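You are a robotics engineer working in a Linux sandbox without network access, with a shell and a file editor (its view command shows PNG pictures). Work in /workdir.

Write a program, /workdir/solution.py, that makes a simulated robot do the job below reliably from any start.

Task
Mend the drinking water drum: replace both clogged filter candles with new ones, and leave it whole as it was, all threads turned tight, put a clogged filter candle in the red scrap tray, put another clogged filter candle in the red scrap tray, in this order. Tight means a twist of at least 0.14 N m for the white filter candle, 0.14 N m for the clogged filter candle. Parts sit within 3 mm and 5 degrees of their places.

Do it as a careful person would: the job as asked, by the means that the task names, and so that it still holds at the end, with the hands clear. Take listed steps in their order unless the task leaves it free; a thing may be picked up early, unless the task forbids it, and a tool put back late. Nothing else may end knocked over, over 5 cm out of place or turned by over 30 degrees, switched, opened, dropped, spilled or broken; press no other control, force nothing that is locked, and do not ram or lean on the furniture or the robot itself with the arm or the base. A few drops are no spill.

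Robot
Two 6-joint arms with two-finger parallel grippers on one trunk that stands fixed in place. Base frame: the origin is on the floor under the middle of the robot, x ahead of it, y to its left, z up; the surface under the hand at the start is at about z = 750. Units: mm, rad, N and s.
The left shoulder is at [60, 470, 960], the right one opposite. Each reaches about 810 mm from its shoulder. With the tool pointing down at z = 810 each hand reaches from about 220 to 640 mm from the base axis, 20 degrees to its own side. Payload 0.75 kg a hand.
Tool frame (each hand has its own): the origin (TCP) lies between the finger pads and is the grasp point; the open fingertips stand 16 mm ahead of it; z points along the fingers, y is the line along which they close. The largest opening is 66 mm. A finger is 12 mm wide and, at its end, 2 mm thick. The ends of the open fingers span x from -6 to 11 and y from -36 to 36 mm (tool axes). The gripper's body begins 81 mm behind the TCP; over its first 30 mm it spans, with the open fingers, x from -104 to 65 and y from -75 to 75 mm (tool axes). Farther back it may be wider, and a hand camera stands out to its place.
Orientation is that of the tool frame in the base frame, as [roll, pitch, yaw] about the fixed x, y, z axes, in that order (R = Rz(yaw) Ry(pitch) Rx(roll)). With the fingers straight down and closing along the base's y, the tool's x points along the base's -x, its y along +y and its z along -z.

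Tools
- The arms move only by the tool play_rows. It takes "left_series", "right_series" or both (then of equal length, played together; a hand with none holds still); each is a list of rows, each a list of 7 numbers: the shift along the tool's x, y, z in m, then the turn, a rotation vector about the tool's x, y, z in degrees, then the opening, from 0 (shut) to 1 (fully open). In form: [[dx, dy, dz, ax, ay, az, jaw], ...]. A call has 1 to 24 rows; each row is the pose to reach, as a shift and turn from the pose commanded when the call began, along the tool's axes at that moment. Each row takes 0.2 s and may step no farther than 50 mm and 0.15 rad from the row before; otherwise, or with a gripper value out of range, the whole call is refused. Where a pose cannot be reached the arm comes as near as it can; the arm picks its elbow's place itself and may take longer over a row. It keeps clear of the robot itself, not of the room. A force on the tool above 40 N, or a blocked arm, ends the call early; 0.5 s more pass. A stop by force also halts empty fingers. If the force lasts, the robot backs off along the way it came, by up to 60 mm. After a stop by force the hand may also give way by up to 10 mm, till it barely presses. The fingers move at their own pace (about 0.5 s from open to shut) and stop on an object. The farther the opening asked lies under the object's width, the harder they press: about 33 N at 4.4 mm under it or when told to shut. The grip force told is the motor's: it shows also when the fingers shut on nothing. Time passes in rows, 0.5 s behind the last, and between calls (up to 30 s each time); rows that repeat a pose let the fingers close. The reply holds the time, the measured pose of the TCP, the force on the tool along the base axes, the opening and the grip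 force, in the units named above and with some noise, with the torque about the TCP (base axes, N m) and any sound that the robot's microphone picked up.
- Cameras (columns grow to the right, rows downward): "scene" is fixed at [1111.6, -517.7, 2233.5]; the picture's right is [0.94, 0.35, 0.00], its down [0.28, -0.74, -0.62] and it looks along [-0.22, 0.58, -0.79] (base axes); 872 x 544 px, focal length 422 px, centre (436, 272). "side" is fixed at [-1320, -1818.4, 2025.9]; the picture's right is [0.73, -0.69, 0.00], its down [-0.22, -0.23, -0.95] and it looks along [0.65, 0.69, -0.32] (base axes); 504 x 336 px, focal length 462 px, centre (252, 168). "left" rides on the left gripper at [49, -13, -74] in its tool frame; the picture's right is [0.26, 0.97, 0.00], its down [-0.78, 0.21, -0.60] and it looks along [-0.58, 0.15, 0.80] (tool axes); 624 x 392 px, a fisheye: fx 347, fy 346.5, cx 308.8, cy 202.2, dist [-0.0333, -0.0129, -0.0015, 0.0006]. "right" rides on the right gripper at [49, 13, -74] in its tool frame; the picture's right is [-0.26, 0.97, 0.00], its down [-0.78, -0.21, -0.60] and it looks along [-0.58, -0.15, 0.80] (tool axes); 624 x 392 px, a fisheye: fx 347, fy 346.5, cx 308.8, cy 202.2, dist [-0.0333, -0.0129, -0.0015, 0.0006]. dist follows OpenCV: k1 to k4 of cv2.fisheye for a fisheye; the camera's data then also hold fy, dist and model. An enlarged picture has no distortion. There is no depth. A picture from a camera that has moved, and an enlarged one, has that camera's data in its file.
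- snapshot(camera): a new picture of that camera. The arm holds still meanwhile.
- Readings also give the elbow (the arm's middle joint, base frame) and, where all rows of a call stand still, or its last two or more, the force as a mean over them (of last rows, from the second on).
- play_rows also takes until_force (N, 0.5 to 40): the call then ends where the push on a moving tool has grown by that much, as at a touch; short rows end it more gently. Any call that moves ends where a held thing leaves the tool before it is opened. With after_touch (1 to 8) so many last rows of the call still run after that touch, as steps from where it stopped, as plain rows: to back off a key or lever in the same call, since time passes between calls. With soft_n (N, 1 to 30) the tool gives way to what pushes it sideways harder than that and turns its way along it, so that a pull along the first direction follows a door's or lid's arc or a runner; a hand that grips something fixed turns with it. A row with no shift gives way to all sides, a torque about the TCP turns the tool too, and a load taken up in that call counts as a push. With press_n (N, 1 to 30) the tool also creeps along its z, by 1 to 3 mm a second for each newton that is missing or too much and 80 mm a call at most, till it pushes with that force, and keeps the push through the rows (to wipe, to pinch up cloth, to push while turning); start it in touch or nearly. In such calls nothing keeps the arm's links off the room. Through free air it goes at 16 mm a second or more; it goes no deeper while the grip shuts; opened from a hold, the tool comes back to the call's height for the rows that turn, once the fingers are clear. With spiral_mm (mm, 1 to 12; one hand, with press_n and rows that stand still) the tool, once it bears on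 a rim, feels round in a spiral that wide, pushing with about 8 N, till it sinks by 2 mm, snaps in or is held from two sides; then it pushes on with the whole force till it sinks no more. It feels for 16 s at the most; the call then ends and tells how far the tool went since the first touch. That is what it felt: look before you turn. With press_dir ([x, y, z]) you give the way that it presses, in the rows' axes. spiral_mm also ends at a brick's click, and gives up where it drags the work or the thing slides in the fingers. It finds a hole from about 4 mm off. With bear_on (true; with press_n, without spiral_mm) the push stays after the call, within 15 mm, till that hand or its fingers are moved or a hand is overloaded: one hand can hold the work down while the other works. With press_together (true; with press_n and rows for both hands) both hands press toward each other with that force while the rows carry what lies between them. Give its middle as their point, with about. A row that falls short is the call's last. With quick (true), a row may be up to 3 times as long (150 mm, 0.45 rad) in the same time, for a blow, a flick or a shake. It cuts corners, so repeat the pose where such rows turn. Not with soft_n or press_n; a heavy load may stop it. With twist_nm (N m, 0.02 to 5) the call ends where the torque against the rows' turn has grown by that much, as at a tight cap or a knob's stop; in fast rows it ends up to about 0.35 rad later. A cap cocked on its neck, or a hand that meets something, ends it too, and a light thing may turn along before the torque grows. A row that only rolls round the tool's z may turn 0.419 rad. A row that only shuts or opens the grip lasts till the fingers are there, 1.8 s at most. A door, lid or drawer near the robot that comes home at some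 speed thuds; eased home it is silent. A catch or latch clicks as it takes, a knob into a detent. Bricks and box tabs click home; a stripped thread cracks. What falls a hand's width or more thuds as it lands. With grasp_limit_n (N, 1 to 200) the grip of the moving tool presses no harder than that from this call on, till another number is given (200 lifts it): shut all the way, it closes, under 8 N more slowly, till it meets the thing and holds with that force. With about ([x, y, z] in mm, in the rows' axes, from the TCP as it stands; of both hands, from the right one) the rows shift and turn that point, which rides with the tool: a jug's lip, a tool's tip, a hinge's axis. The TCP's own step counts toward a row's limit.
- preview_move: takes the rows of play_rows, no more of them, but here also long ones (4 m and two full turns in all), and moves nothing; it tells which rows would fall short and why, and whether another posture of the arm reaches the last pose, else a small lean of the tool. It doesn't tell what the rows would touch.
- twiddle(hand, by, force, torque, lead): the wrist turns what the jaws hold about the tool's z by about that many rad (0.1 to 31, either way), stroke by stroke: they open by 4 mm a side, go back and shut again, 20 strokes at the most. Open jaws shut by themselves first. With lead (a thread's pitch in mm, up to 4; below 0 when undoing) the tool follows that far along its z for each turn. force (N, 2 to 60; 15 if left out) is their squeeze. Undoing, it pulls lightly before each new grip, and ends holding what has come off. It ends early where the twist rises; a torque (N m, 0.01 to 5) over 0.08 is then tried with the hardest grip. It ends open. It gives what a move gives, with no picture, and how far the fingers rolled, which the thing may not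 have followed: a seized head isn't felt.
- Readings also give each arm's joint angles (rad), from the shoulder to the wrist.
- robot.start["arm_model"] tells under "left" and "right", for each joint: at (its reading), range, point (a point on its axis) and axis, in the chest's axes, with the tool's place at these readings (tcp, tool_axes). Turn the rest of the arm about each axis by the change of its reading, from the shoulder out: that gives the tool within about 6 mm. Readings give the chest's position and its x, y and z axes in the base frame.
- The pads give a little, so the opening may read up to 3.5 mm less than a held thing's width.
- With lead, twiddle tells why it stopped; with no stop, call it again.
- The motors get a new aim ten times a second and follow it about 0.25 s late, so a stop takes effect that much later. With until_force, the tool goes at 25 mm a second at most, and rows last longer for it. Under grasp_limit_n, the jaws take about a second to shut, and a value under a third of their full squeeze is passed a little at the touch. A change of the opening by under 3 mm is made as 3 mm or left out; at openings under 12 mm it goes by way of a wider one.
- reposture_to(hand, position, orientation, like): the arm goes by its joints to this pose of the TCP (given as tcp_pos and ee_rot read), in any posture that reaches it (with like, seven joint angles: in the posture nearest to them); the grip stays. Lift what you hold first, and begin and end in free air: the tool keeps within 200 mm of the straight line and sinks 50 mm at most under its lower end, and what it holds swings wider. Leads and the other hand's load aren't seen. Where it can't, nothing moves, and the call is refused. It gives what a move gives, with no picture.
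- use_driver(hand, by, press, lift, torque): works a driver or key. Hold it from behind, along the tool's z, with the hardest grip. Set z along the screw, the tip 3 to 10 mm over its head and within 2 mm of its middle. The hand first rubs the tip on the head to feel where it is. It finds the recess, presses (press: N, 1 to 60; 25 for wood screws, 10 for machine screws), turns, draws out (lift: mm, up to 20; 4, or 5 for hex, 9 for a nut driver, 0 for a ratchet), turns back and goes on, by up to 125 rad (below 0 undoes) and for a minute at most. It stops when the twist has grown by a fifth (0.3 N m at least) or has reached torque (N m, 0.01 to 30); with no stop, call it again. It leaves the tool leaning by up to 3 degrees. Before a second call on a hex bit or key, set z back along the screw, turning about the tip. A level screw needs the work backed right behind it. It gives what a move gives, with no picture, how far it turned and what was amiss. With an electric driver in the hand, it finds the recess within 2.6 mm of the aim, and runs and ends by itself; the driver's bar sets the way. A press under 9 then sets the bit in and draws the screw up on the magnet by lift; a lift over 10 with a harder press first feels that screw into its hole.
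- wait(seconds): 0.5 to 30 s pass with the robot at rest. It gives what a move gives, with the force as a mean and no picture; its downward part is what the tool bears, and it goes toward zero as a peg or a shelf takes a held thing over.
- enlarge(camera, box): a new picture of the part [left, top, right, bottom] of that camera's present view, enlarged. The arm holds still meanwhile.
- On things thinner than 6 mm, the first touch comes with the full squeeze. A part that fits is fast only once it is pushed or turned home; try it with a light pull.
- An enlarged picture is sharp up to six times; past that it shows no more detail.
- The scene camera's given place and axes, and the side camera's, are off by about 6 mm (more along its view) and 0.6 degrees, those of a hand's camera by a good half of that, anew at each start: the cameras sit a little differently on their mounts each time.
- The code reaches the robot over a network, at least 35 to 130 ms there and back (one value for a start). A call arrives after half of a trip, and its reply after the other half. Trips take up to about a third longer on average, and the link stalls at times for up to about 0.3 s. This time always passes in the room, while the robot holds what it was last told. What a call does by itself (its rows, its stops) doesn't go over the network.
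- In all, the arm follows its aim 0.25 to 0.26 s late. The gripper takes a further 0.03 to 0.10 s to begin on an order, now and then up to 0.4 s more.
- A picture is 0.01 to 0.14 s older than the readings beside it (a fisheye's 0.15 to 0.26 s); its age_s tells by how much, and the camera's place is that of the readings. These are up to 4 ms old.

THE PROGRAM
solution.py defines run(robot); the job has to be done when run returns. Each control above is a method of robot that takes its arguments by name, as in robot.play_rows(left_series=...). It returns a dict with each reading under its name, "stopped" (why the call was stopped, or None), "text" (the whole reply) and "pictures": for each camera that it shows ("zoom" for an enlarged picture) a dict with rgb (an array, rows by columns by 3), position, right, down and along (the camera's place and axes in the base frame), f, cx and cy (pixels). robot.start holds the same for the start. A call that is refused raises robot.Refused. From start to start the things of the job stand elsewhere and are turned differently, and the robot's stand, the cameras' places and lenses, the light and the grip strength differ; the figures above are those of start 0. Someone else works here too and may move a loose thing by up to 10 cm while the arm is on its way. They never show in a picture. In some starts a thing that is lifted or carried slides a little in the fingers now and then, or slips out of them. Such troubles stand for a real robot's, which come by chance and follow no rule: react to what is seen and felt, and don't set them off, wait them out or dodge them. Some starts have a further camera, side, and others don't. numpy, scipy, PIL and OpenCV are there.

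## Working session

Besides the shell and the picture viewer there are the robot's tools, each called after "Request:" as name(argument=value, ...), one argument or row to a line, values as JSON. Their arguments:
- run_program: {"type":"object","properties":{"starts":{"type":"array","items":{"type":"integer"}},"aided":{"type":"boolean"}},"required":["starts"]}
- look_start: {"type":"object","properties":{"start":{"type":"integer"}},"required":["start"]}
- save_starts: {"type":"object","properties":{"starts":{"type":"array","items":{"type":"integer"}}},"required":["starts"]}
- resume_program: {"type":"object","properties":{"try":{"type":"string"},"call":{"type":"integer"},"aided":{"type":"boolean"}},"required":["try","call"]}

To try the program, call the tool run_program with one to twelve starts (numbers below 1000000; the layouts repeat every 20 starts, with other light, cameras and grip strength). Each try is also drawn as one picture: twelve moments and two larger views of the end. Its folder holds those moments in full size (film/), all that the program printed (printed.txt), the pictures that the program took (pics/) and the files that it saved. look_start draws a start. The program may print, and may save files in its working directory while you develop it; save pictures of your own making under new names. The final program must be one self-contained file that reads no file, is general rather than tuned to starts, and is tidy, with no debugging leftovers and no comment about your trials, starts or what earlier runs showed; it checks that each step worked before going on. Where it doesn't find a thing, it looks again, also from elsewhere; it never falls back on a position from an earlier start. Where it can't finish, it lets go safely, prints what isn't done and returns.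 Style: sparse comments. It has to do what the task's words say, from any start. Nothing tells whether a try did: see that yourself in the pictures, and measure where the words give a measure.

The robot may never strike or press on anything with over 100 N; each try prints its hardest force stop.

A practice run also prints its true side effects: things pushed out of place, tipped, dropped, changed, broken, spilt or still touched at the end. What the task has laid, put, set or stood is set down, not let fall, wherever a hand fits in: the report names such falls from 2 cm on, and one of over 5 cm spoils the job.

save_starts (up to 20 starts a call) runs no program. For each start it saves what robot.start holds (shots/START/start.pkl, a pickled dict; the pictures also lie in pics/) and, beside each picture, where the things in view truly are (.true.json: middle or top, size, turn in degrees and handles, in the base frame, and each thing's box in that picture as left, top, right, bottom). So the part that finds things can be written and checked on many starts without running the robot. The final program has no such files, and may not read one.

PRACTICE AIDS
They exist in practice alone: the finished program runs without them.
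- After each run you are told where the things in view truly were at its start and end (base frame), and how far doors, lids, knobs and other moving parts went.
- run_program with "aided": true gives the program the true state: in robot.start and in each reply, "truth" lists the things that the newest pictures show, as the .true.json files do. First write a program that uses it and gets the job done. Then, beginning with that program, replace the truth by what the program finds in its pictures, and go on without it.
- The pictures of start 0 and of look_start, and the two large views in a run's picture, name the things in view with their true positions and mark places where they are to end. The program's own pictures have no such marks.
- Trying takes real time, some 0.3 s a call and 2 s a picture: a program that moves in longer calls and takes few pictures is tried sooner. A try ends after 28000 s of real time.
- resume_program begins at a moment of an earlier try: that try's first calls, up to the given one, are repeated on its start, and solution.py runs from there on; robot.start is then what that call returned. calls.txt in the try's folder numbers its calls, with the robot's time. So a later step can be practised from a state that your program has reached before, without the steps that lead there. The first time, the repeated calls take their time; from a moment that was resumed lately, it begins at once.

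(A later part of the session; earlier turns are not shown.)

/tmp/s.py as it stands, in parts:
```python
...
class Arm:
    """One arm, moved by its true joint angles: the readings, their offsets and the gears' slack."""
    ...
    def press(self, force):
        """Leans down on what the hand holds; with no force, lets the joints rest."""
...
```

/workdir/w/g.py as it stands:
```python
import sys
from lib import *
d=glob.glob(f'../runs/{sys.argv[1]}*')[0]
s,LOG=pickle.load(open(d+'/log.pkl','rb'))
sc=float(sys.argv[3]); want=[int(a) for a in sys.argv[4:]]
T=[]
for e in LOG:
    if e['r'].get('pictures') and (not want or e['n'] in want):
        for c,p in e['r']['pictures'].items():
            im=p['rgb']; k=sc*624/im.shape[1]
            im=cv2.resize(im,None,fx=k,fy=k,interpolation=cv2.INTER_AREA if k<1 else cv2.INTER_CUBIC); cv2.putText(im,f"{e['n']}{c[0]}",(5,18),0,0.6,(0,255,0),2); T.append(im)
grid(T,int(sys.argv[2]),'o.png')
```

Request:
run_program(
  starts=[8,2],
  aided=true,
)

```text
start 8: the program ran to its end; ended at 286 s after 246 calls; force stops 0; side effects: none; picture: runs/011_start8/film.png
truly, at the start (base frame, mm): drum lid middle [480.0, 350.0, 930.0], turned -90.0 degrees; white filter candle middle [385.0, -95.0, 826.0], turned -90.0 degrees; white filter candle middle [385.0, -185.0, 826.0], turned -90.0 degrees; scrap top [523.0, -135.0, 763.0], turned -90.0 degrees; filter drum middle [480.0, 350.0, 838.0], turned -90.0 degrees; red scrap tray middle [523.0, -135.0, 786.0], turned -90.0 degrees
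truly, at the end (base frame, mm): drum lid middle [497.0, 345.0, 930.0], turned -86.0 degrees; white filter candle middle [385.0, -95.0, 826.0], turned -90.0 degrees; white filter candle middle [385.0, -185.0, 826.0], turned -90.0 degrees; scrap top [523.0, -135.0, 763.0], turned -90.0 degrees; filter drum middle [497.0, 345.0, 838.0], turned -110.0 degrees; filter board middle [615.0, 150.0, 762.0], turned -90.0 degrees; red scrap tray middle [523.0, -135.0, 786.0], turned -90.0 degrees; filter leaflet middle [796.0, 144.0, 892.0], turned -90.0 degrees

start 2: the program ran to its end; ended at 151 s after 125 calls; force stops 0; side effects: none; picture: runs/011_start2/film.png
truly, at the start (base frame, mm): drum lid middle [530.0, 250.0, 930.0], turned -90.0 degrees; white filter candle middle [435.0, -195.0, 826.0], turned -90.0 degrees; white filter candle middle [435.0, -285.0, 826.0], turned -90.0 degrees; scrap top [573.0, -235.0, 763.0], turned -90.0 degrees; filter drum middle [530.0, 250.0, 838.0], turned -90.0 degrees; red scrap tray middle [573.0, -235.0, 786.0], turned -90.0 degrees
truly, at the end (base frame, mm): drum lid middle [530.0, 250.0, 930.0], turned -90.0 degrees; white filter candle middle [435.0, -195.0, 826.0], turned -90.0 degrees; white filter candle middle [573.0, -186.0, 787.0], turned 108.0 degrees; scrap top [574.0, -233.0, 763.0], turned -90.0 degrees; red scrap tray middle [574.0, -233.0, 786.0], turned -90.0 degrees; filter board middle [665.0, 50.0, 762.0], turned -90.0 degrees; filter leaflet middle [846.0, 44.0, 892.0], turned -90.0 degrees; filter drum middle [530.0, 250.0, 838.0], turned -90.0 degrees
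```

```bash
cd /workdir; tail -1 runs/011_start8/log.txt runs/011_start2/log.txt 2>/dev/null || (tail -n1 runs/011_start8/log.txt; tail -n1 runs/011_start2/log.txt); cut -c1-200 runs/011_start8/log.txt | grep -v snapshot | sed -n '1,400p' | grep -v '^#.*play l [0-9] ' | cut -c1-170
```

```text
real 09:04:38 09:19:00
real 09:04:40 09:11:53
#1 t1.9 repo l 0  [473.1, 356.9, 1022.1] q [ 0.28 -0.03  1.79 -0.04  0.95  0.29] F [1.6, -1.8, 7.1] M [-0.05, 0.34, 0.02] w 65.9
   truth [('drum', [480, 350, 930], -90, 0)]
   T [ 475.9   351.21 1024.39] [ 0.42 -0.03 -0.91] lag [ 0.11  0.1  -0.24  0.25  0.35 -0.18] held 
   err [-0.6  -0.13 -0.5 ] [-0.17  0.08  0.31]
   err [ 0.2   1.2  -0.58] [ 0.23  0.15 -0.13]
   truth [('drum', [480, 349, 930], -90, 0)]
   T [475.43 348.88 953.3 ] [ 0.42 -0.03 -0.91] lag [-0.06  0.14 -0.04 -0.01  0.18  0.52] held 
   err [0.34 0.87 3.55] [-0.28 -0.42  0.08]
#15 t17.1 play l 11  [644.5, 530.1, 981.0] q [-0.15  0.54  1.12  0.18  1.05 -0.21] F [-24.5, -4.5, -7.1] M [0.08, -0.24, 0.08] w 31.1
   err [-0.28  0.21  6.91] [-0.09 -0.64 -0.08]
   err [ 0.37 -2.67 -2.8 ] [-0.05 -0.22  0.15]
   err [-0.92  0.01 -2.5 ] [ 0.19  0.3  -0.3 ]
   truth [('drum', [653, 521, 780], -90, 0)]
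   T [649.06 518.97 799.32] [ 0.44 -0.03 -0.9 ] lag [-0.02  1.37  0.28 -0.26  0.19  0.22] held 
   err [-0.29  0.57  5.31] [-0.28 -0.38  0.17]
#22 t25.9 repo l 0  [539.8, 421.8, 1041.5] q [ 0.05  0.13  1.53  0.15  1.04 -0.12] F [17.7, -0.1, 2.8] M [-0.05, -0.33, 0.04] w 65.9
#23 t27.1 repo l 0  [410.0, 366.4, 1021.1] q [0.24 0.01 1.69 0.09 1.42 0.01] F [15.6, -3.5, 2.1] M [-0.14, -0.25, 0.0] w 65.9
   truth [('clog', [480, 400, 849], -90, 0), ('clog', [480, 300, 849], -90, 0), ('filt', [480, 350, 838], -90, 0)]
   T [ 413.58  369.92 1021.52] [ 0.01 -0.   -1.  ] lag [-0.39  1.99 -0.06  0.26 -0.68 -0.32] held 
#25 t30.2 repo l 0  [479.6, 298.7, 954.9] q [ 0.35  0.34  1.46  0.08  1.31 -2.91] F [-13.5, 5.1, -1.4] M [0.06, 0.3, -0.02] w 65.9
   err [ 0.06 -0.31  0.23] [ 0.09 -0.11 -0.02]
   truth [('clog', [480, 400, 849], -90, 0), ('clog', [480, 300, 849], -90, 0)]
   T [479.94 300.31 933.27] [-0. -0. -1.] lag [ 0.14  2.29 -0.1   0.07  0.2   0.15] held 
   err [0.37 0.51 0.21] [ 0.09 -0.11  0.14]
   truth [('clog', [480, 399, 849], -90, 0), ('clog', [480, 299, 849], -90, 0), ('filt', [480, 349, 838], -90, 0)]
   T [480.78 299.03 888.84] [ 0. -0. -1.] lag [-0.14  2.32  0.92  0.03 -0.12 -0.29] held 
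   truth [('clog', [480, 399, 849], -90, 0), ('clog', [480, 299, 849], -90, 0), ('filt', [480, 349, 838], -90, 0)]
   T [480.81 298.04 888.84] [ 0. -0. -1.] lag [-0.02 -1.29 -0.72 -0.09 -0.24 -0.29] held 
   roll lag -1.3239935476964084 0.420096359476238
   roll lag -1.0948104296440535 0.370720825646617
   roll lag -1.323993547696383 0.3709088706254806
   roll lag -0.8656273115916986 0.32061158482985647
   roll lag -0.9802188706178506 0.30069158489797576
   roll lag -0.9802188706178506 0.2713534232085191
   roll lag -1.0375146501309267 0.2813807651182729
   roll lag -1.1521062091570786 0.3091679433616297
   truth [('clog', [480, 399, 849], -90, 0), ('clog', [480, 299, 849], -77, 0), ('filt', [480, 349, 838], -90, 0)]
   T [480.24 297.29 888.29] [ 0. -0. -1.] lag [ 0.09 -1.29 -0.61 -0.26 -0.35 -1.15] held 
#49 t52.4 play l 14  [478.5, 299.4, 890.4] q [0.35 0.41 1.58 0.09 1.14 2.94] F [5.7, -2.0, 24.0] M [0.57, 0.0, -0.18] w 45.6
   truth [('clog', [480, 399, 849], -90, 0), ('clog', [480, 299, 850], -115, 0), ('filt', [480, 349, 838], -90, 0)]
   T [479.53 297.18 889.75] [ 0. -0. -1.] lag [-0.02  1.26  0.61  0.14  0.05 -0.34] held 
#53 t58.2 play l 15  [479.1, 298.6, 891.7] q [ 0.35  0.41  1.57  0.09  1.14 -2.94] F [-2.7, 2.1, -2.3] M [-0.07, -0.21, 0.0] w 65.6
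#55 t62.9 play l 15  [479.3, 298.5, 893.0] q [0.35 0.41 1.57 0.09 1.14 2.93] F [-2.5, 0.0, 0.3] M [0.6, -0.39, 0.02] w 45.6
   truth [('clog', [480, 399, 849], -90, 0), ('clog', [480, 299, 852], -138, 0), ('filt', [480, 349, 838], -90, 0)]
   T [481.54 296.9  892.59] [ 0.01 -0.01 -1.  ] lag [ 0.09  1.15  0.21 -0.14  0.16 -0.11] held 
#58 t68.0 play l 15  [479.4, 297.6, 893.3] q [ 0.35  0.41  1.57  0.09  1.14 -2.94] F [-2.8, 1.7, -2.2] M [-0.05, -0.33, -0.01] w 65.6
#60 t72.8 play l 15  [480.0, 297.8, 894.3] q [0.35 0.41 1.57 0.09 1.14 2.94] F [0.1, -0.6, 2.9] M [0.55, -0.23, 0.03] w 45.6
   truth [('clog', [480, 398, 849], -90, 0), ('clog', [480, 298, 853], -160, 0), ('filt', [480, 348, 838], -90, 0)]
   T [481.98 296.22 893.05] [ 0.01 -0.01 -1.  ] lag [ 0.09  1.09  0.21 -0.14 -0.01 -0.23] held 
#63 t77.6 play l 15  [480.0, 297.7, 894.1] q [ 0.35  0.41  1.57  0.1   1.14 -2.94] F [-5.1, 0.9, -3.5] M [-0.03, -0.35, 0.01] w 65.6
#65 t82.3 play l 15  [480.0, 297.8, 895.0] q [0.35 0.41 1.57 0.09 1.14 2.94] F [3.8, -2.1, 3.0] M [0.65, -0.08, -0.04] w 45.6
   truth [('clog', [480, 398, 849], -90, 0), ('clog', [481, 298, 855], 179, 0), ('filt', [480, 348, 838], -90, 0)]
   T [482.47 296.02 893.97] [ 0.02 -0.01 -1.  ] lag [ 0.09  0.97  0.21 -0.09 -0.12 -0.11] held 
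#68 t87.2 play l 15  [480.1, 297.6, 894.8] q [ 0.35  0.41  1.57  0.1   1.14 -2.94] F [-1.5, -0.4, 0.0] M [0.09, 0.02, -0.02] w 65.6
#70 t91.9 play l 15  [479.9, 297.9, 895.1] q [0.35 0.41 1.57 0.09 1.14 2.94] F [-2.2, 1.3, 1.3] M [0.11, 0.04, -0.06] w 45.6
   truth [('clog', [480, 398, 849], -90, 0), ('clog', [481, 298, 856], 157, 0), ('filt', [481, 348, 838], -90, 0)]
   T [482.21 295.39 893.97] [ 0.01 -0.01 -1.  ] lag [-0.02  0.97  0.21  0.2  -0.12 -0.52] held 
#73 t97.0 play l 15  [479.9, 297.6, 895.0] q [ 0.35  0.41  1.57  0.1   1.14 -2.95] F [0.6, 0.0, 0.6] M [0.0, 0.23, 0.03] w 65.6
#75 t101.7 play l 15  [479.5, 297.8, 895.1] q [0.35 0.41 1.57 0.09 1.15 2.93] F [-3.1, 1.0, 0.3] M [0.17, 0.08, -0.08] w 45.6
#77 wait  
   truth [('clog', [480, 398, 849], -90, 0), ('clog', [481, 298, 856], 134, 0), ('filt', [481, 348, 838], -90, 0)]
   T [481.26 295.78 893.41] [ 0.01 -0.01 -1.  ] lag [ 0.09  0.97  0.32 -0.14 -0.01  0.06] held 
#79 enlarge scene 
   truth [('clog', [480, 398, 849], -90, 0), ('clog', [481, 298, 856], 134, 0), ('filt', [481, 348, 838], -90, 0)]
   T [481.07 295.86 893.41] [ 0.01 -0.01 -1.  ] lag [ 0.09  0.97  0.32 -0.09  0.05  0.57] held 
   err [-0.51  0.22  0.43] [0.04 0.16 0.03]
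   truth [('clog', [480, 398, 849], -90, 0), ('clog', [481, 301, 856], 134, 3)]
   T [480.38 298.25 894.52] [-0.  0. -1.] lag [ 0.15  0.23  0.34  0.13 -0.01  0.14] held [481. 298. 856.]
   err [ 1.75 -1.32  4.74] [-0.41 -0.52  0.09]
   truth [('clog', [480, 398, 849], -90, 0), ('clog', [481, 302, 868], 134, 3), ('filt', [481, 348, 838], -90, 0)]
   T [479.25 299.32 906.76] [-0.01  0.01 -1.  ] lag [ 0.15  2.66  1.21 -0.04 -0.3   0.14] held [479.59 299.3  868.23]
   err [ 0.26 -0.58 -1.39] [-0.06 -0.48  0.09]
   truth [('clog', [480, 398, 849], -90, 0), ('clog', [454, 311, 874], 134, 4), ('filt', [481, 348, 838], -90, 0)]
   T [452.93 309.85 912.89] [-0.01  0.   -1.  ] lag [ 0.03  2.76 -0.22 -0.01  0.63 -0.09] held [453.31 309.6  874.37]
   err [ 0.21 -0.7  -0.57] [-0.    0.05 -0.39]
   truth [('clog', [480, 398, 849], -90, 0), ('clog', [439, 314, 897], 135, 4), ('filt', [481, 348, 838], -90, 0)]
   T [439.09 315.6  936.07] [ 0.  0. -1.] lag [-0.2   2.61 -0.13  0.1  -0.3  -0.08] held [439.82 315.32 897.56]
#92 enlarge scene 
   err [ 0.7 -0.  -0.4] [-0.12 -0.09 -0.14]
   truth [('clog', [480, 398, 849], -90, 0), ('clog', [481, 297, 873], 135, 4), ('filt', [481, 348, 838], -90, 0)]
   T [480.3 298.  911.9] [-0.  0. -1.] lag [-0.14  2.89  0.85  0.03 -0.02 -0.2 ] held [480.94 297.79 873.38]
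   err [ 0.13  0.44 -0.51] [-0.03  0.13  0.11]
   truth [('clog', [480, 398, 849], -90, 0), ('clog', [488, 300, 873], 134, 4), ('filt', [481, 348, 838], -90, 0)]
   T [486.17 298.56 912.01] [ 0.  0. -1.] lag [ 0.02  0.42  0.9  -0.12 -0.08 -0.09] held [486.95 298.29 873.5 ]
   err [-3.21  2.14 -9.3 ] [0.44 1.05 0.13]
   truth [('clog', [480, 398, 849], -90, 0), ('clog', [490, 299, 861], 134, 3), ('filt', [481, 348, 838], -90, 0)]
   T [489.51 296.86 898.8 ] [ 0.02 -0.01 -1.  ] lag [ 0.09 -0.29 -0.74 -0.09  0.53 -0.15] held [490.91 296.28 860.3 ]
OFF 6 [490. 299. 861.] [481.  298.  797.5]
   err [-0.21  0.93 -0.16] [0.05 0.09 0.13]
   err [-0.6   0.3   0.01] [ 0.09 -0.11 -0.14]
   truth [('clog', [480, 398, 849], -90, 0), ('clog', [481, 296, 873], 134, 3), ('filt', [481, 348, 838], -90, 0)]
   T [481.6  297.7  911.49] [-0. -0. -1.] lag [-0.19  2.7   0.06  0.01  0.1  -0.04] held [482.22 297.35 872.97]
   err [0.1  0.13 0.62] [ 0.09 -0.11  0.03]
   truth [('clog', [480, 398, 849], -90, 0), ('clog', [485, 299, 873], 135, 3), ('filt', [481, 348, 838], -90, 0)]
   T [485.5  299.57 910.88] [-0. -0. -1.] lag [-0.22  0.29  1.01  0.29 -0.1  -0.4 ] held [486.12 299.22 872.36]
   err [-0.67  1.37 -5.37] [0.19 0.53 0.26]
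   truth [('clog', [480, 398, 849], -89, 0), ('clog', [485, 299, 857], 136, 4), ('filt', [481, 348, 838], -89, 0)]
   T [486.27 298.33 894.87] [ 0.01 -0.   -1.  ] lag [-0.05 -0.25 -0.21  0.21  0.34 -0.5 ] held [487.32 297.91 856.36]
OFF 4 [485. 299. 857.] [481.87 298.01 797.5 ]
   err [-0.86  0.43  0.05] [-0.21  0.26 -0.01]
   err [ 0.34  0.29 -0.29] [ 0.    0.11 -0.1 ]
   truth [('clog', [480, 398, 849], -89, 0), ('clog', [479, 297, 873], 136, 5), ('filt', [481, 348, 838], -89, 0)]
   T [480.66 297.71 911.79] [ 0. -0. -1.] lag [-0.15  2.58  0.14 -0.07  0.03 -0.22] held [481.44 297.42 873.27]
   err [-0.31 -0.01 -0.16] [ 0.11 -0.06 -0.02]
   truth [('clog', [480, 398, 849], -89, 0), ('clog', [485, 301, 873], 135, 5), ('filt', [481, 348, 838], -89, 0)]
   T [486.34 298.73 911.66] [-0. -0. -1.] lag [ 0.    0.34  0.95  0.1  -0.03 -0.06] held [487.   298.36 873.14]
   err [-0.8   0.61 -3.09] [-0.27  0.1   0.12]
   truth [('clog', [483, 399, 849], -88, 0), ('clog', [486, 299, 856], 138, 0), ('filt', [484, 349, 838], -88, 0)]
   T [486.84 298.11 892.59] [ 0.  0. -1.] lag [ 0.01  0.29 -0.42 -0.07  0.65 -0.04] held [487.6  298.   854.08]
OFF 2.5 [486. 299. 856.] [485.74 299.03 797.5 ]
   err [0.07 0.92 2.81] [-0.01 -0.07 -0.06]
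   err [-0.55 -0.57 -2.33] [ 0.35  0.1  -0.37]
   truth [('clog', [482, 398, 849], -89, 0), ('clog', [483, 301, 876], 137, 2), ('filt', [484, 348, 838], -89, 0)]
   T [481.55 298.57 913.83] [ 0.   -0.01 -1.  ] lag [ 0.21  2.95 -0.25 -0.04  0.13  0.37] held [482.32 298.05 875.31]
   err [-1.47  0.14  0.76] [ 0.17 -0.2  -0.12]
   truth [('clog', [482, 398, 849], -89, 0), ('clog', [485, 299, 873], 137, 1), ('filt', [484, 348, 838], -89, 0)]
   T [484.9  295.43 910.74] [-0. -0. -1.] lag [ 0.05  0.62  0.73  0.05 -0.15 -0.04] held [485.46 295.03 872.22]
   err [-1.63 -0.47 -3.53] [0.06 0.34 0.05]
   truth [('clog', [482, 398, 849], -89, 0), ('clog', [484, 298, 856], 137, 0), ('filt', [483, 348, 838], -89, 0)]
   T [485.06 296.05 893.03] [ 0.01 -0.   -1.  ] lag [-0.21  0.39 -0.16  0.05  0.19 -0.38] held [485.98 295.72 854.52]
OFF 0 [484. 298. 856.] [483.87 298.01 797.5 ]
   truth [('clog', [482, 398, 849], -89, 0), ('clog', [484, 297, 855], -32, 0), ('filt', [483, 348, 838], -89, 0)]
   T [485.91 296.09 892.48] [ 0.01 -0.   -1.  ] lag [-0.21 -0.13 -0.16  0.11 -0.22  0.74] held [485.6  296.19 853.96]
   truth [('clog', [482, 398, 849], -89, 0), ('clog', [484, 298, 855], -32, 0), ('filt', [483, 348, 838], -89, 0)]
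   T [485.54 296.25 892.48] [ 0.01 -0.   -1.  ] lag [-0.21  1.64  0.46  0.11 -0.1   0.23] held [485.16 296.38 853.96]
#141 t159.8 play l 15  [483.8, 296.3, 894.3] q [0.35 0.42 1.55 0.09 1.15 2.93] F [8.2, -2.1, -0.4] M [0.17, 0.24, -0.08] w 65.9
#144 t166.0 play l 15  [483.0, 296.9, 892.0] q [ 0.35  0.42  1.55  0.09  1.15 -2.94] F [3.3, -0.8, 6.1] M [-0.6, 0.09, -0.05] w 46.2
   truth [('clog', [481, 397, 849], -89, 0), ('clog', [483, 297, 853], -9, 0), ('filt', [482, 347, 838], -89, 0)]
   T [484.83 296.04 891.09] [ 0.01 -0.   -1.  ] lag [-0.15  1.58  0.57 -0.06 -0.39  0.  ] held [484.45 296.17 852.57]
#148 t171.8 play l 15  [482.0, 296.9, 892.9] q [0.35 0.42 1.55 0.09 1.15 2.93] F [-3.7, 1.6, -4.0] M [-0.07, -0.32, 0.01] w 65.9
#151 t177.5 play l 15  [481.7, 296.8, 890.9] q [ 0.35  0.42  1.56  0.09  1.15 -2.94] F [-1.9, 1.7, 6.0] M [-0.68, -0.04, 0.02] w 46.2
   truth [('clog', [480, 398, 849], -89, 0), ('clog', [481, 298, 852], 15, 0), ('filt', [480, 348, 838], -89, 0)]
   T [482.37 295.48 890.63] [-0.    0.01 -1.  ] lag [ 0.07  1.64  0.34 -0.18  0.19  0.4 ] held [481.63 295.84 852.12]
#155 t183.3 play l 15  [481.4, 296.1, 891.7] q [0.36 0.42 1.55 0.09 1.15 2.94] F [1.6, -0.2, -2.4] M [0.0, 0.02, 0.05] w 65.9
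#158 t189.6 play l 15  [481.1, 296.6, 890.1] q [ 0.35  0.42  1.56  0.09  1.15 -2.94] F [-5.6, 1.8, 3.5] M [-0.63, -0.26, 0.02] w 46.2
   truth [('clog', [478, 397, 849], -89, 0), ('clog', [480, 297, 850], 37, 0), ('filt', [479, 347, 838], -89, 0)]
   T [482.   295.09 889.25] [ 0.  0. -1.] lag [-0.15  1.64  0.46  0.34 -0.22  0.  ] held [481.3  295.33 850.73]
#162 t195.6 play l 15  [480.2, 297.1, 890.8] q [0.36 0.42 1.56 0.08 1.15 2.94] F [-1.1, 1.0, -2.8] M [-0.11, -0.17, 0.03] w 65.9
#165 t203.8 play l 24 {'twist_nm': 0.08} [479.4, 296.2, 890.0] q [0.36 0.42 1.56 0.09 1.15 1.53] F [3.7, -1.4, 17.8] M [-0.25, -0.47, 0.08] w 46.2
#166 t209.3 play l 24 {'twist_nm': 0.08} [478.9, 297.2, 889.5] q [0.36 0.42 1.57 0.09 1.15 0.1 ] F [-2.6, 0.9, 14.9] M [-0.2, -0.43, -0.01] w 46.2
#167 t215.9 play l 24 {'twist_nm': 0.08} [479.9, 298.3, 889.1] q [ 0.35  0.42  1.57  0.08  1.15 -1.33] F [6.4, -2.8, 16.4] M [0.27, -0.19, 0.11] w 46.2
#168 t218.6 play l 24 {'twist_nm': 0.08} [479.9, 298.1, 889.2] q [ 0.35  0.42  1.57  0.08  1.15 -1.65] F [-6.1, 3.0, -0.3] M [-0.4, -0.25, -0.03] w 45.9 stopped in row 7 
   truth [('clog', [479, 398, 849], -89, 0), ('clog', [480, 298, 849], 134, 0), ('filt', [479, 348, 838], -89, 0)]
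   T [480.99 296.05 887.6 ] [-0.    0.01 -1.  ] lag [0. 0. 0. 0. 0. 0.] held [480.6  295.6  849.08]
   roll lag 1.7188733853924711 -0.3377409301409626
   roll lag 1.8907607239317248 -0.369135557859622
   roll lag 1.833464944418636 -0.4195656027691497
   roll lag 2.4637185190625486 -0.5391312777337576
   truth [('clog', [486, 398, 849], -93, 0), ('clog', [480, 298, 849], 130, 0), ('filt', [483, 348, 838], -93, 0)]
   T [481.05 296.02 888.05] [-0.    0.01 -1.  ] lag [ 0.   -0.06  0.    0.    0.    2.46] held [480.65 295.59 849.53]
   roll lag 1.8907607239317248 -0.43972356199072715
   roll lag 1.718873385392484 -0.37912839264137776
   roll lag 2.119943841984054 -0.39810036968100915
   roll lag 2.0053522829578894 -0.37894808100859056
   truth [('clog', [498, 396, 849], -100, 0), ('clog', [480, 298, 849], 123, 0), ('filt', [489, 347, 838], -100, 0)]
   T [481.42 295.87 888.05] [ 0.  0. -1.] lag [ 0.   -0.06  0.    0.   -0.11  2.01] held [481.01 295.46 849.53]
   roll lag 2.463718519062561 -0.4993678248456897
   roll lag 1.9480565034448134 -0.40983697065159114
   roll lag 2.0053522829579022 -0.389047668885126
   roll lag 2.234535401010232 -0.47907553299056294
   truth [('clog', [510, 394, 849], -107, 0), ('clog', [480, 298, 849], 117, 0), ('filt', [495, 346, 838], -107, 0)]
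   T [481.42 295.87 888.05] [ 0.  0. -1.] lag [ 0.   -0.06  0.    0.   -0.11  2.23] held [480.95 295.52 849.53]
   roll lag 2.119943841984067 -0.4985666338565586
   roll lag 2.750197416627954 -0.5380278313214274
   truth [('clog', [514, 392, 849], -110, 0), ('clog', [480, 298, 849], 114, 0), ('filt', [497, 345, 838], -110, 0)]
   T [481.68 295.76 889.88] [ 0.01  0.   -1.  ] lag [ 0.    1.41  0.4   0.11 -0.11  0.11] held 
   err [ -0.53   0.15 -11.53] [ 0.53  1.33 -0.06]
#192 t236.6 repo l 0  [412.5, 366.2, 1016.7] q [0.24 0.03 1.68 0.1  1.42 0.01] F [15.7, -4.4, 2.3] M [-0.05, -0.25, 0.02] w 65.9
   truth [('clog', [514, 392, 849], -110, 0), ('clog', [480, 298, 849], 114, 0), ('filt', [497, 345, 838], -110, 0)]
   T [ 415.05  367.43 1016.82] [-0. -0. -1.] lag [ 0.27  2.07 -0.09 -0.1  -0.32 -0.31] held 
#194 t237.9 repo l 0  [534.5, 424.9, 1046.8] q [ 0.04  0.13  1.52  0.15  1.09 -0.14] F [-15.8, 0.8, -5.7] M [0.08, 0.32, -0.06] w 65.9
#195 t239.3 repo l 0  [643.7, 533.6, 866.8] q [-0.15  0.64  1.35  0.2   0.72 -0.26] F [-18.8, -3.7, 2.1] M [-0.13, 0.29, -0.06] w 65.9
   truth [('drum', [653, 521, 780], -90, 0)]
   T [645.88 519.53 862.09] [ 0.42 -0.03 -0.91] lag [ 0.25  0.45  0.63 -0.45  0.86  0.52] held 
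   err [-0.9  -0.05 -1.7 ] [-0.14  0.04  0.34]
   err [-0.64 -0.22  0.33] [ 0.02  0.16 -0.18]
   truth [('drum', [653, 528, 781], -90, 0)]
   T [649.89 521.57 804.6 ] [ 0.42 -0.03 -0.91] lag [ 0.25  2.45  0.21 -0.31  0.5   0.43] held 
   err [ 1.98 -1.5   8.25] [ 0.3  -0.86 -0.24]
#209 t255.9 play l 11  [487.6, 349.8, 983.1] q [ 0.29  0.05  1.83 -0.06  0.83  0.34] F [15.3, -4.2, -1.9] M [0.04, 0.07, -0.01] w 31.1
   err [ 2.21 -0.57 -0.68] [-0.15 -0.    0.28]
   err [ 0.1  -0.13 -0.88] [0.16 0.17 0.07]
   truth [('drum', [497, 344, 943], -89, 1), ('filt', [497, 345, 838], -110, 0)]
   T [493.11 345.4  971.04] [ 0.42 -0.03 -0.9 ] lag [-0.24  2.46  0.16 -0.02 -0.27 -0.43] held 
   err [-0.7  -0.5  -0.28] [-0.29 -0.16 -0.19]
   truth [('drum', [503, 347, 943], -89, 0), ('filt', [497, 345, 838], -110, 0)]
   T [498.81 346.89 970.44] [ 0.42 -0.02 -0.91] lag [-0.25  2.66  0.69  0.01  0.13 -0.17] held 
   err [ -3.22   2.6  -13.99] [0.49 1.72 0.45]
   truth [('drum', [506, 344, 935], -89, 4), ('filt', [498, 345, 838], -110, 0)]
   T [501.33 343.8  962.14] [ 0.45 -0.04 -0.89] lag [-0.14 -0.76 -0.64  0.05  0.39 -0.56] held 
OFF 5
   err [ 1.29 -0.57 -1.5 ] [ 0.02 -0.1   0.13]
   err [-0.48 -0.26 -0.31] [-0.08  0.03 -0.  ]
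   truth [('drum', [500, 349, 943], -89, 5), ('filt', [498, 345, 838], -110, 0)]
   T [493.68 345.52 970.47] [ 0.42 -0.03 -0.91] lag [ 0.18  2.52  0.34 -0.09  0.28  0.15] held 
   err [-0.49 -0.43  0.74] [-0.1   0.05  0.01]
   truth [('drum', [501, 343, 942], -88, 5), ('filt', [498, 345, 838], -110, 0)]
   T [495.17 341.95 969.42] [ 0.42 -0.03 -0.91] lag [-0.14  0.27  1.11  0.06 -0.27 -0.29] held 
   err [ -4.52   1.84 -13.66] [ 0.84  1.72 -0.15]
   truth [('drum', [504, 341, 935], -87, 4), ('filt', [498, 345, 838], -110, 0)]
   T [499.2  339.68 961.82] [ 0.45 -0.04 -0.89] lag [-0.25 -0.7  -0.68  0.29  0.31 -0.27] held 
OFF 3
   err [-0.11 -0.07 -3.27] [ 0.17  0.09 -0.19]
   err [ 0.63 -0.31 -0.15] [ 0.27  0.05 -0.24]
   truth [('drum', [497, 344, 942], -87, 3), ('filt', [497, 345, 838], -110, 0)]
   T [492.57 345.58 970.31] [ 0.42 -0.03 -0.91] lag [-0.22  0.09 -0.06  0.09  0.35 -0.15] held 
   err [ 0.37 -0.2   0.88] [ 0.26 -0.03 -0.29]
   truth [('drum', [499, 349, 942], -87, 3), ('filt', [497, 345, 838], -110, 0)]
   T [493.7  346.77 969.28] [ 0.42 -0.03 -0.91] lag [ 0.08  0.38  0.89  0.21 -0.06  0.07] held 
   err [ -2.42   0.47 -12.7 ] [0.24 1.47 0.36]
   truth [('drum', [500, 347, 935], -87, 2), ('filt', [497, 345, 838], -110, 0)]
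   T [496.49 346.11 960.85] [ 0.44 -0.04 -0.9 ] lag [-0.13 -0.79 -0.83  0.01  0.6  -0.54] held 
OFF 1.5
   err [ 0.23 -0.69 -5.16] [ 0.25  0.56 -0.17]
   truth [('drum', [497, 345, 930], -86, 0), ('filt', [497, 345, 838], -110, 0)]
   T [ 492.97  345.96 1029.32] [ 0.43 -0.03 -0.9 ] lag [-0.15  2.07  0.75 -0.17  0.05  0.3 ] held 
#246 enlarge scene 
real 09:04:38 09:19:00
```

```bash
cd /workdir
cut -c1-230 runs/011_start2/log.txt | grep -v snapshot | grep -v '^#.*play . [0-9] [^s]*$' | sed "s/('whit', \[435, -195, 826\], -90, 0),\? \?//" | cut -c1-190; cd w; python3 g.py 011_start2 5 0.62
```

```text
#1 t1.5 repo l 0  [330.4, 328.0, 1265.7] q [ 0.52 -0.42  1.42 -0.06  1.48 -0.06] F [0.0, 0.5, -5.9] M [0.14, 0.42, 0.0] w 65.9
holder [ 0.78  0.2   2.65 -2.4   0.82 -0.23] [[   0.49    0.17    0.85  435.  ]
 [   0.09   -0.98    0.15 -285.  ]
 [   0.87    0.     -0.5   820.  ]
 [   0.      0.      0.      1.  ]]
#2 t5.5 repo r 0  [369.9, -300.5, 909.1] q [ 0.77 -0.04  2.7  -2.37  0.74 -0.24] F [5.8, 9.0, -10.2] M [0.12, -0.25, -0.21] w 65.9
#3 t6.5 repo r 0  [354.9, -308.4, 841.1] q [ 0.79  0.17  2.7  -2.38  0.76 -0.21] F [0.7, -1.3, 5.5] M [-0.01, 0.19, 0.11] w 65.9
   truth [('whit', [435, -285, 826], -90, 0)]
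   T [ 374.26 -294.81  856.31] [ 0.85  0.16 -0.5 ] lag [-0.06 -0.11 -0.13  0.5  -0.33 -0.34] held 
   err [-0.21  0.4   0.5 ] [0.1  0.   0.03]
   truth [('whit', [435, -285, 826], -90, 0)]
   T [ 396.83 -292.16  842.  ] [ 0.85  0.15 -0.5 ] lag [0.21 1.65 0.65 0.24 0.16 0.3 ] held 
   err [ 1.27 -1.23  0.79] [ 0.36 -0.15 -0.21]
#14 enlarge scene 
   truth [('whit', [436, -286, 827], -89, 1)]
   T [ 432.92 -282.94  819.62] [ 0.85  0.15 -0.5 ] lag [ 0.2   1.58 -0.08  0.08 -0.12 -0.22] held [ 435.  -285.   826.5]
   err [0.61 2.26 2.42] [ 0.48 -0.62 -0.05]
   truth [('whit', [439, -293, 882], -89, 1)]
   T [ 434.39 -287.26  877.58] [ 0.85  0.15 -0.51] lag [ 0.13  1.7   0.76  0.65 -0.27 -0.21] held [ 436.51 -289.32  884.45]
meet 1.307324648341035 (-80, -280, 110, 30, -60) [0.67 0.88 0.91 0.54 1.31 1.57] [ 0.87  0.48  1.31  0.12  0.83 -0.24]
REFUSED reposture_to it found no way there; nothing moved
#19 t22.2 repo r 0  [500.9, -304.2, 985.8] q [ 0.64  0.1   2.13 -1.66  0.72  0.13] F [-4.0, -4.6, -4.7] M [0.11, 0.05, 0.32] w 45.9
#20 t24.1 repo r 0  [509.3, -284.1, 1053.9] q [ 0.65  0.09  1.73 -0.9   0.91  0.6 ] F [3.0, 0.2, -9.1] M [0.15, -0.14, 0.29] w 45.9
REFUSED reposture_to it found no way there; nothing moved
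#21 t25.7 repo r 0  [498.1, -172.5, 932.1] q [ 0.66  0.48  1.35 -0.18  1.08  1.1 ] F [-7.9, -7.1, -0.4] M [-0.29, 0.12, 0.0] w 45.9
#22 t27.3 repo r 0  [453.7, -31.7, 863.0] q [0.67 0.87 0.95 0.56 1.25 1.59] F [1.3, 0.9, 2.2] M [-0.26, 0.13, 0.23] w 45.9
   err [-0.33 -1.87 -1.69] [-0.22  0.17 -0.29]
   truth [('whit', [445, -18, 867], 20, 27)]
   T [450.84 -33.79 865.15] [-0.25  0.43 -0.87] lag [ 0.23  2.72  0.11 -0.45  0.29  0.09] held [450.41 -28.37 870.28]
#29 t34.1 repo l 0  [414.7, 7.9, 958.9] q [ 0.9   0.47  1.33  0.07  0.81 -0.3 ] F [-10.5, 14.6, -2.1] M [0.28, 0.29, -0.03] w 65.9
   truth [('whit', [445, -18, 868], 20, 27)]
   T [423.72  14.11 957.74] [ 0.25 -0.43 -0.87] lag [-0.11  0.42  0.64 -0.4   0.81  0.21] held 
   off [-5.41 10.37 -2.28]
   err [-2.01  0.11 -0.74] [-0.35  0.36  0.26]
   truth [('whit', [446, -18, 870], 20, 27)]
   T [425.49  18.09 941.99] [ 0.26 -0.42 -0.87] lag [-0.16  1.56 -0.32 -0.36  0.64  0.34] held 
   err [ 0.36 -0.55  2.54] [-0.35 -0.39 -0.37]
   truth [('whit', [447, -18, 871], 20, 27)]
   T [434.58  -0.53 899.71] [ 0.25 -0.42 -0.87] lag [-0.12  2.57  0.82 -0.57  0.53  0.7 ] held 
#43 enlarge scene 
   truth [('whit', [445, -18, 872], 21, 27)]
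   T [435.4   -0.99 901.4 ] [ 0.25 -0.43 -0.87] lag [-0.69  2.45  0.82 -0.17  0.3  -0.1 ] held [445. -18. 868.]
   truth [('whit', [441, -22, 872], 20, 27)]
   T [435.4   -0.99 901.4 ] [ 0.25 -0.43 -0.87] lag [-0.69  2.45  0.82 -0.17  0.3  -0.1 ] held [445. -18. 868.]
   err [-1.49  1.88  4.65] [-0.1  -0.45  0.07]
   truth [('whit', [441, -22, 873], 20, 27)]
   T [435.4   -0.99 901.4 ] [ 0.25 -0.43 -0.87] lag [-0.69  2.45  0.82 -0.17  0.3  -0.1 ] held [445. -18. 868.]
#50 t51.1 repo r 0  [324.6, -321.7, 1268.1] q [ 0.49 -0.45  1.45  0.03  1.44 -0.01] F [4.7, 4.0, 10.3] M [0.04, 0.13, 0.05] w 65.9
#51 wait  
   truth [('whit', [441, -24, 877], 20, 27)]
   T [434.97  -3.   906.18] [ 0.25 -0.44 -0.86] lag [-0.12  2.17  0.53  0.01  0.41 -0.1 ] held [444.65 -20.29 872.95]
#53 t63.3 repo l 0  [449.4, 47.3, 947.4] q [ 0.84  0.69  0.92 -0.05  1.34 -0.07] F [-19.0, 21.7, -8.3] M [-0.31, -0.21, -0.02] w 45.5
   truth [('whit', [457, 45, 910], 32, 7)]
   T [450.14  49.6  946.18] [ 0.11 -0.14 -0.98] lag [ 0.11  0.38  1.41  0.2  -0.55 -0.31] held [454.48  43.87 908.17]
meet 1.3119687494123 (-80, -280, 110, 30, -60) [ 0.88  0.65  1.21  0.13  0.76 -0.24] [0.61 0.83 0.83 0.53 1.45 1.6 ]
#55 t66.1 repo l 0  [431.8, -20.5, 899.5] q [ 0.91  0.65  1.23  0.08  0.74 -0.31] F [16.9, -19.2, -2.9] M [0.38, 0.2, -0.03] w 45.5
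   err [-0.74 -0.13 -1.38] [-0.28 -0.14 -0.06]
   truth [('whit', [446, -34, 873], 20, 26)]
   T [441.45 -12.9  903.31] [ 0.25 -0.43 -0.87] lag [-0.16  3.15  0.77 -0.47  0.24  0.61] held [450.8  -29.91 869.84]
#59 t70.5 repo r 0  [481.0, -77.0, 963.4] q [0.57 0.79 0.78 0.55 1.52 1.64] F [-20.0, -13.8, -4.6] M [-0.08, -0.19, -0.02] w 65.9
#60 t71.4 repo r 0  [468.1, -55.6, 918.7] q [0.61 0.81 0.89 0.56 1.38 1.6 ] F [3.2, 1.2, 5.0] M [-0.19, 0.13, 0.12] w 65.9
   truth [('whit', [446, -35, 876], 20, 27)]
   T [467.4  -60.66 919.01] [-0.25  0.43 -0.86] lag [-0.2   0.36  0.02 -0.2   0.08  0.03] held 
   off [-4.8  -5.09  6.16]
   err [-1.21  0.66 -0.53] [-0.11  0.07  0.21]
   truth [('whit', [447, -35, 878], 20, 27)]
   T [460.18 -58.11 909.74] [-0.25  0.44 -0.86] lag [ 0.13  2.76  0.6  -0.28  0.16  0.07] held 
   err [-0.2  -0.41  0.73] [-0.12  0.03  0.06]
   truth [('whit', [447, -36, 879], 20, 27)]
   T [447.82 -37.37 869.62] [-0.25  0.44 -0.86] lag [-0.04  0.41 -0.2  -0.35  0.07  0.15] held 
#69 enlarge scene 
   truth [('whit', [447, -35, 879], 20, 27)]
   T [446.99 -37.05 868.89] [-0.25  0.44 -0.86] lag [-0.04  0.41  0.03 -0.07 -0.04  0.15] held [446. -35. 876.]
   truth [('whit', [447, -36, 878], 20, 27)]
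   T [446.99 -37.05 868.89] [-0.25  0.44 -0.86] lag [-0.04  0.41  0.03 -0.07 -0.04  0.15] held [446. -35. 876.]
   err [-1.56  1.82 -8.1 ] [0.83 1.05 0.4 ]
   truth [('whit', [447, -36, 877], 20, 27)]
   T [446.99 -37.05 868.89] [-0.25  0.44 -0.86] lag [-0.04  0.41  0.03 -0.07 -0.04  0.15] held [446. -35. 876.]
#76 t83.2 repo l 0  [327.1, 327.9, 1270.3] q [ 0.53 -0.44  1.42 -0.05  1.48 -0.04] F [6.9, -5.1, 10.6] M [-0.23, -0.31, -0.08] w 65.5
lay [ 0.91  0.78  1.16 -0.51  0.93  1.16] [[ -0.87   0.     0.5  487.8 ]
 [  0.     1.     0.   -50.18]
 [ -0.5    0.    -0.87 782.45]
 [  0.     0.     0.     1.  ]]
#77 t85.4 repo r 0  [481.7, -48.8, 842.9] q [ 0.9   0.77  1.2  -0.48  0.88  1.15] F [14.0, 17.6, -0.4] M [-0.14, 0.17, -0.17] w 42.9
   truth [('whit', [472, -52, 848], 90, 86)]
   T [487.48 -52.73 846.7 ] [ 0.49 -0.01 -0.87] lag [-0.15  3.34 -0.33  0.55  0.77  0.01] held [480.19 -52.5  848.32]
   err [0.23 1.42 0.56] [ 0.24 -0.22  0.21]
   truth [('whit', [474, -54, 799], 89, 86)]
   T [487.57 -51.6  796.89] [ 0.49 -0.01 -0.87] lag [ 0.07  3.16  0.34 -0.05  0.14  0.24] held [480.27 -51.39 798.47]
   err [-1.09 -0.1  -8.24] [-0.21  0.34 -0.17]
   truth [('whit', [475, -53, 784], 90, 91)]
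   T [488.89 -50.07 782.69] [ 0.5   0.01 -0.87] lag [ 0.07 -0.46  0.63  0.16  0.32 -0.15] held [481.58 -49.92 784.2 ]
   truth [('whit', [475, -53, 783], 90, 92)]
   T [488.77 -50.11 783.27] [ 0.5   0.01 -0.87] lag [ 0.07  1.72  0.52  0.16  0.26 -0.03] held 
   err [-2.37 -3.96 -6.89] [-0.74  0.53 -0.16]
   truth [('whit', [475, -53, 783], 90, 92)]
   T [461.12 -46.51 842.1 ] [ 0.51  0.02 -0.86] lag [-0.02  2.92 -0.47  0.03  0.19  0.02] held 
#92 wait  
   truth [('whit', [475, -53, 783], 90, 92)]
   T [459.21 -46.99 842.78] [ 0.51  0.02 -0.86] lag [ 0.1   2.64 -0.12  0.14  0.31  0.02] held 
#94 wait  
   truth [('whit', [475, -53, 783], 90, 92)]
   T [459.2  -47.23 844.68] [ 0.51  0.02 -0.86] lag [ 0.1   2.41 -0.06  0.14  0.42  0.02] held 
#96 wait  
   truth [('whit', [475, -53, 783], 90, 92)]
   T [458.56 -46.15 846.41] [ 0.51  0.02 -0.86] lag [ 0.21  2.24 -0.06  0.14  0.42  0.02] held 
[{'name': 'white filter candle', 'centre': [435.0, -195.0, 826.0], 'size': [52.0, 52.0, 127.0], 'yaw': -90.0, 'tilt': 0, 'foot_top_z': [763.0, 890.0]}, {'name': 'white filter candle', 'centr
   err [-0.71  0.1   0.66] [-0.12 -0.04  0.02]
   truth [('whit', [475, -53, 783], 90, 92)]
   T [463.19 -53.14 823.13] [ 0.42  0.   -0.91] lag [ 0.21  0.5   0.58  0.13 -0.37 -0.26] held 
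   err [ 0.69 -0.31 -0.38] [ 0.09  0.14 -0.14]
   truth [('whit', [476, -55, 784], 89, 92)]
   T [481.35 -51.86 785.93] [ 0.43  0.   -0.9 ] lag [ 0.11  0.34  0.6   0.38  0.24 -0.03] held [475. -53. 783.]
   err [-1.04 -1.    1.53] [-0.27 -0.09  0.06]
   truth [('whit', [477, -54, 848], 89, 91)]
   T [482.54 -51.98 851.47] [ 0.42  0.01 -0.91] lag [0.09 3.16 0.6  0.35 0.05 0.09] held [476.17 -53.09 848.57]
lay [ 0.52  0.66  1.31 -0.11  0.73  0.24] [[  -0.85   -0.34    0.4   579.06]
 [  -0.31    0.94    0.15 -186.6 ]
 [  -0.43    0.     -0.9   790.93]
 [   0.      0.      0.      1.  ]]
#110 t134.2 repo r 0  [539.3, -109.9, 972.0] q [ 0.7   0.5   1.27 -0.23  0.8   0.65] F [14.9, 13.7, -0.6] M [-0.24, 0.16, -0.06] w 44.0
#111 t135.3 repo r 0  [576.3, -188.2, 855.9] q [ 0.52  0.65  1.37 -0.09  0.67  0.24] F [2.8, 1.5, 3.9] M [-0.22, 0.19, -0.03] w 44.0
   truth [('whit', [571, -191, 854], 108, 92)]
   T [ 577.76 -187.15  856.05] [ 0.4   0.14 -0.91] lag [ 0.16  0.53  0.17 -0.3   0.26  0.27] held [ 572.17 -190.41  853.17]
   err [0.06 1.1  0.26] [ 0.35 -0.31 -0.08]
   truth [('whit', [573, -192, 805], 107, 92)]
   T [ 578.99 -187.7   805.67] [ 0.4   0.14 -0.91] lag [ 0.06  0.63 -0.1   0.34  0.86 -0.48] held [ 573.39 -190.95  802.79]
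   err [-2.01 -0.57 -5.46] [-0.2   0.57 -0.28]
   truth [('whit', [574, -189, 787], 108, 92)]
   T [ 581.07 -186.04  788.39] [ 0.41  0.15 -0.9 ] lag [-0.52  0.14 -0.15  0.4   0.77 -0.9 ] held [ 575.53 -189.28  785.39]
   truth [('whit', [573, -186, 787], 108, 92)]
   T [ 581.47 -185.82  788.3 ] [ 0.41  0.15 -0.9 ] lag [-0.18  1.77  0.36  0.    0.43  0.02] held 
   err [ 0.5   0.17 -2.18] [-0.16  0.06  0.35]
   truth [('whit', [573, -186, 787], 108, 92)]
   T [ 556.16 -195.15  844.33] [ 0.42  0.15 -0.9 ] lag [-0.13  2.58  0.08 -0.37  0.12  0.05] held 
#122 wait  
   truth [('whit', [573, -186, 787], 108, 92)]
   T [ 555.01 -194.44  846.51] [ 0.42  0.15 -0.9 ] lag [-0.02  2.23  0.25 -0.31  0.23  0.05] held 
real 09:04:40 09:11:53
```

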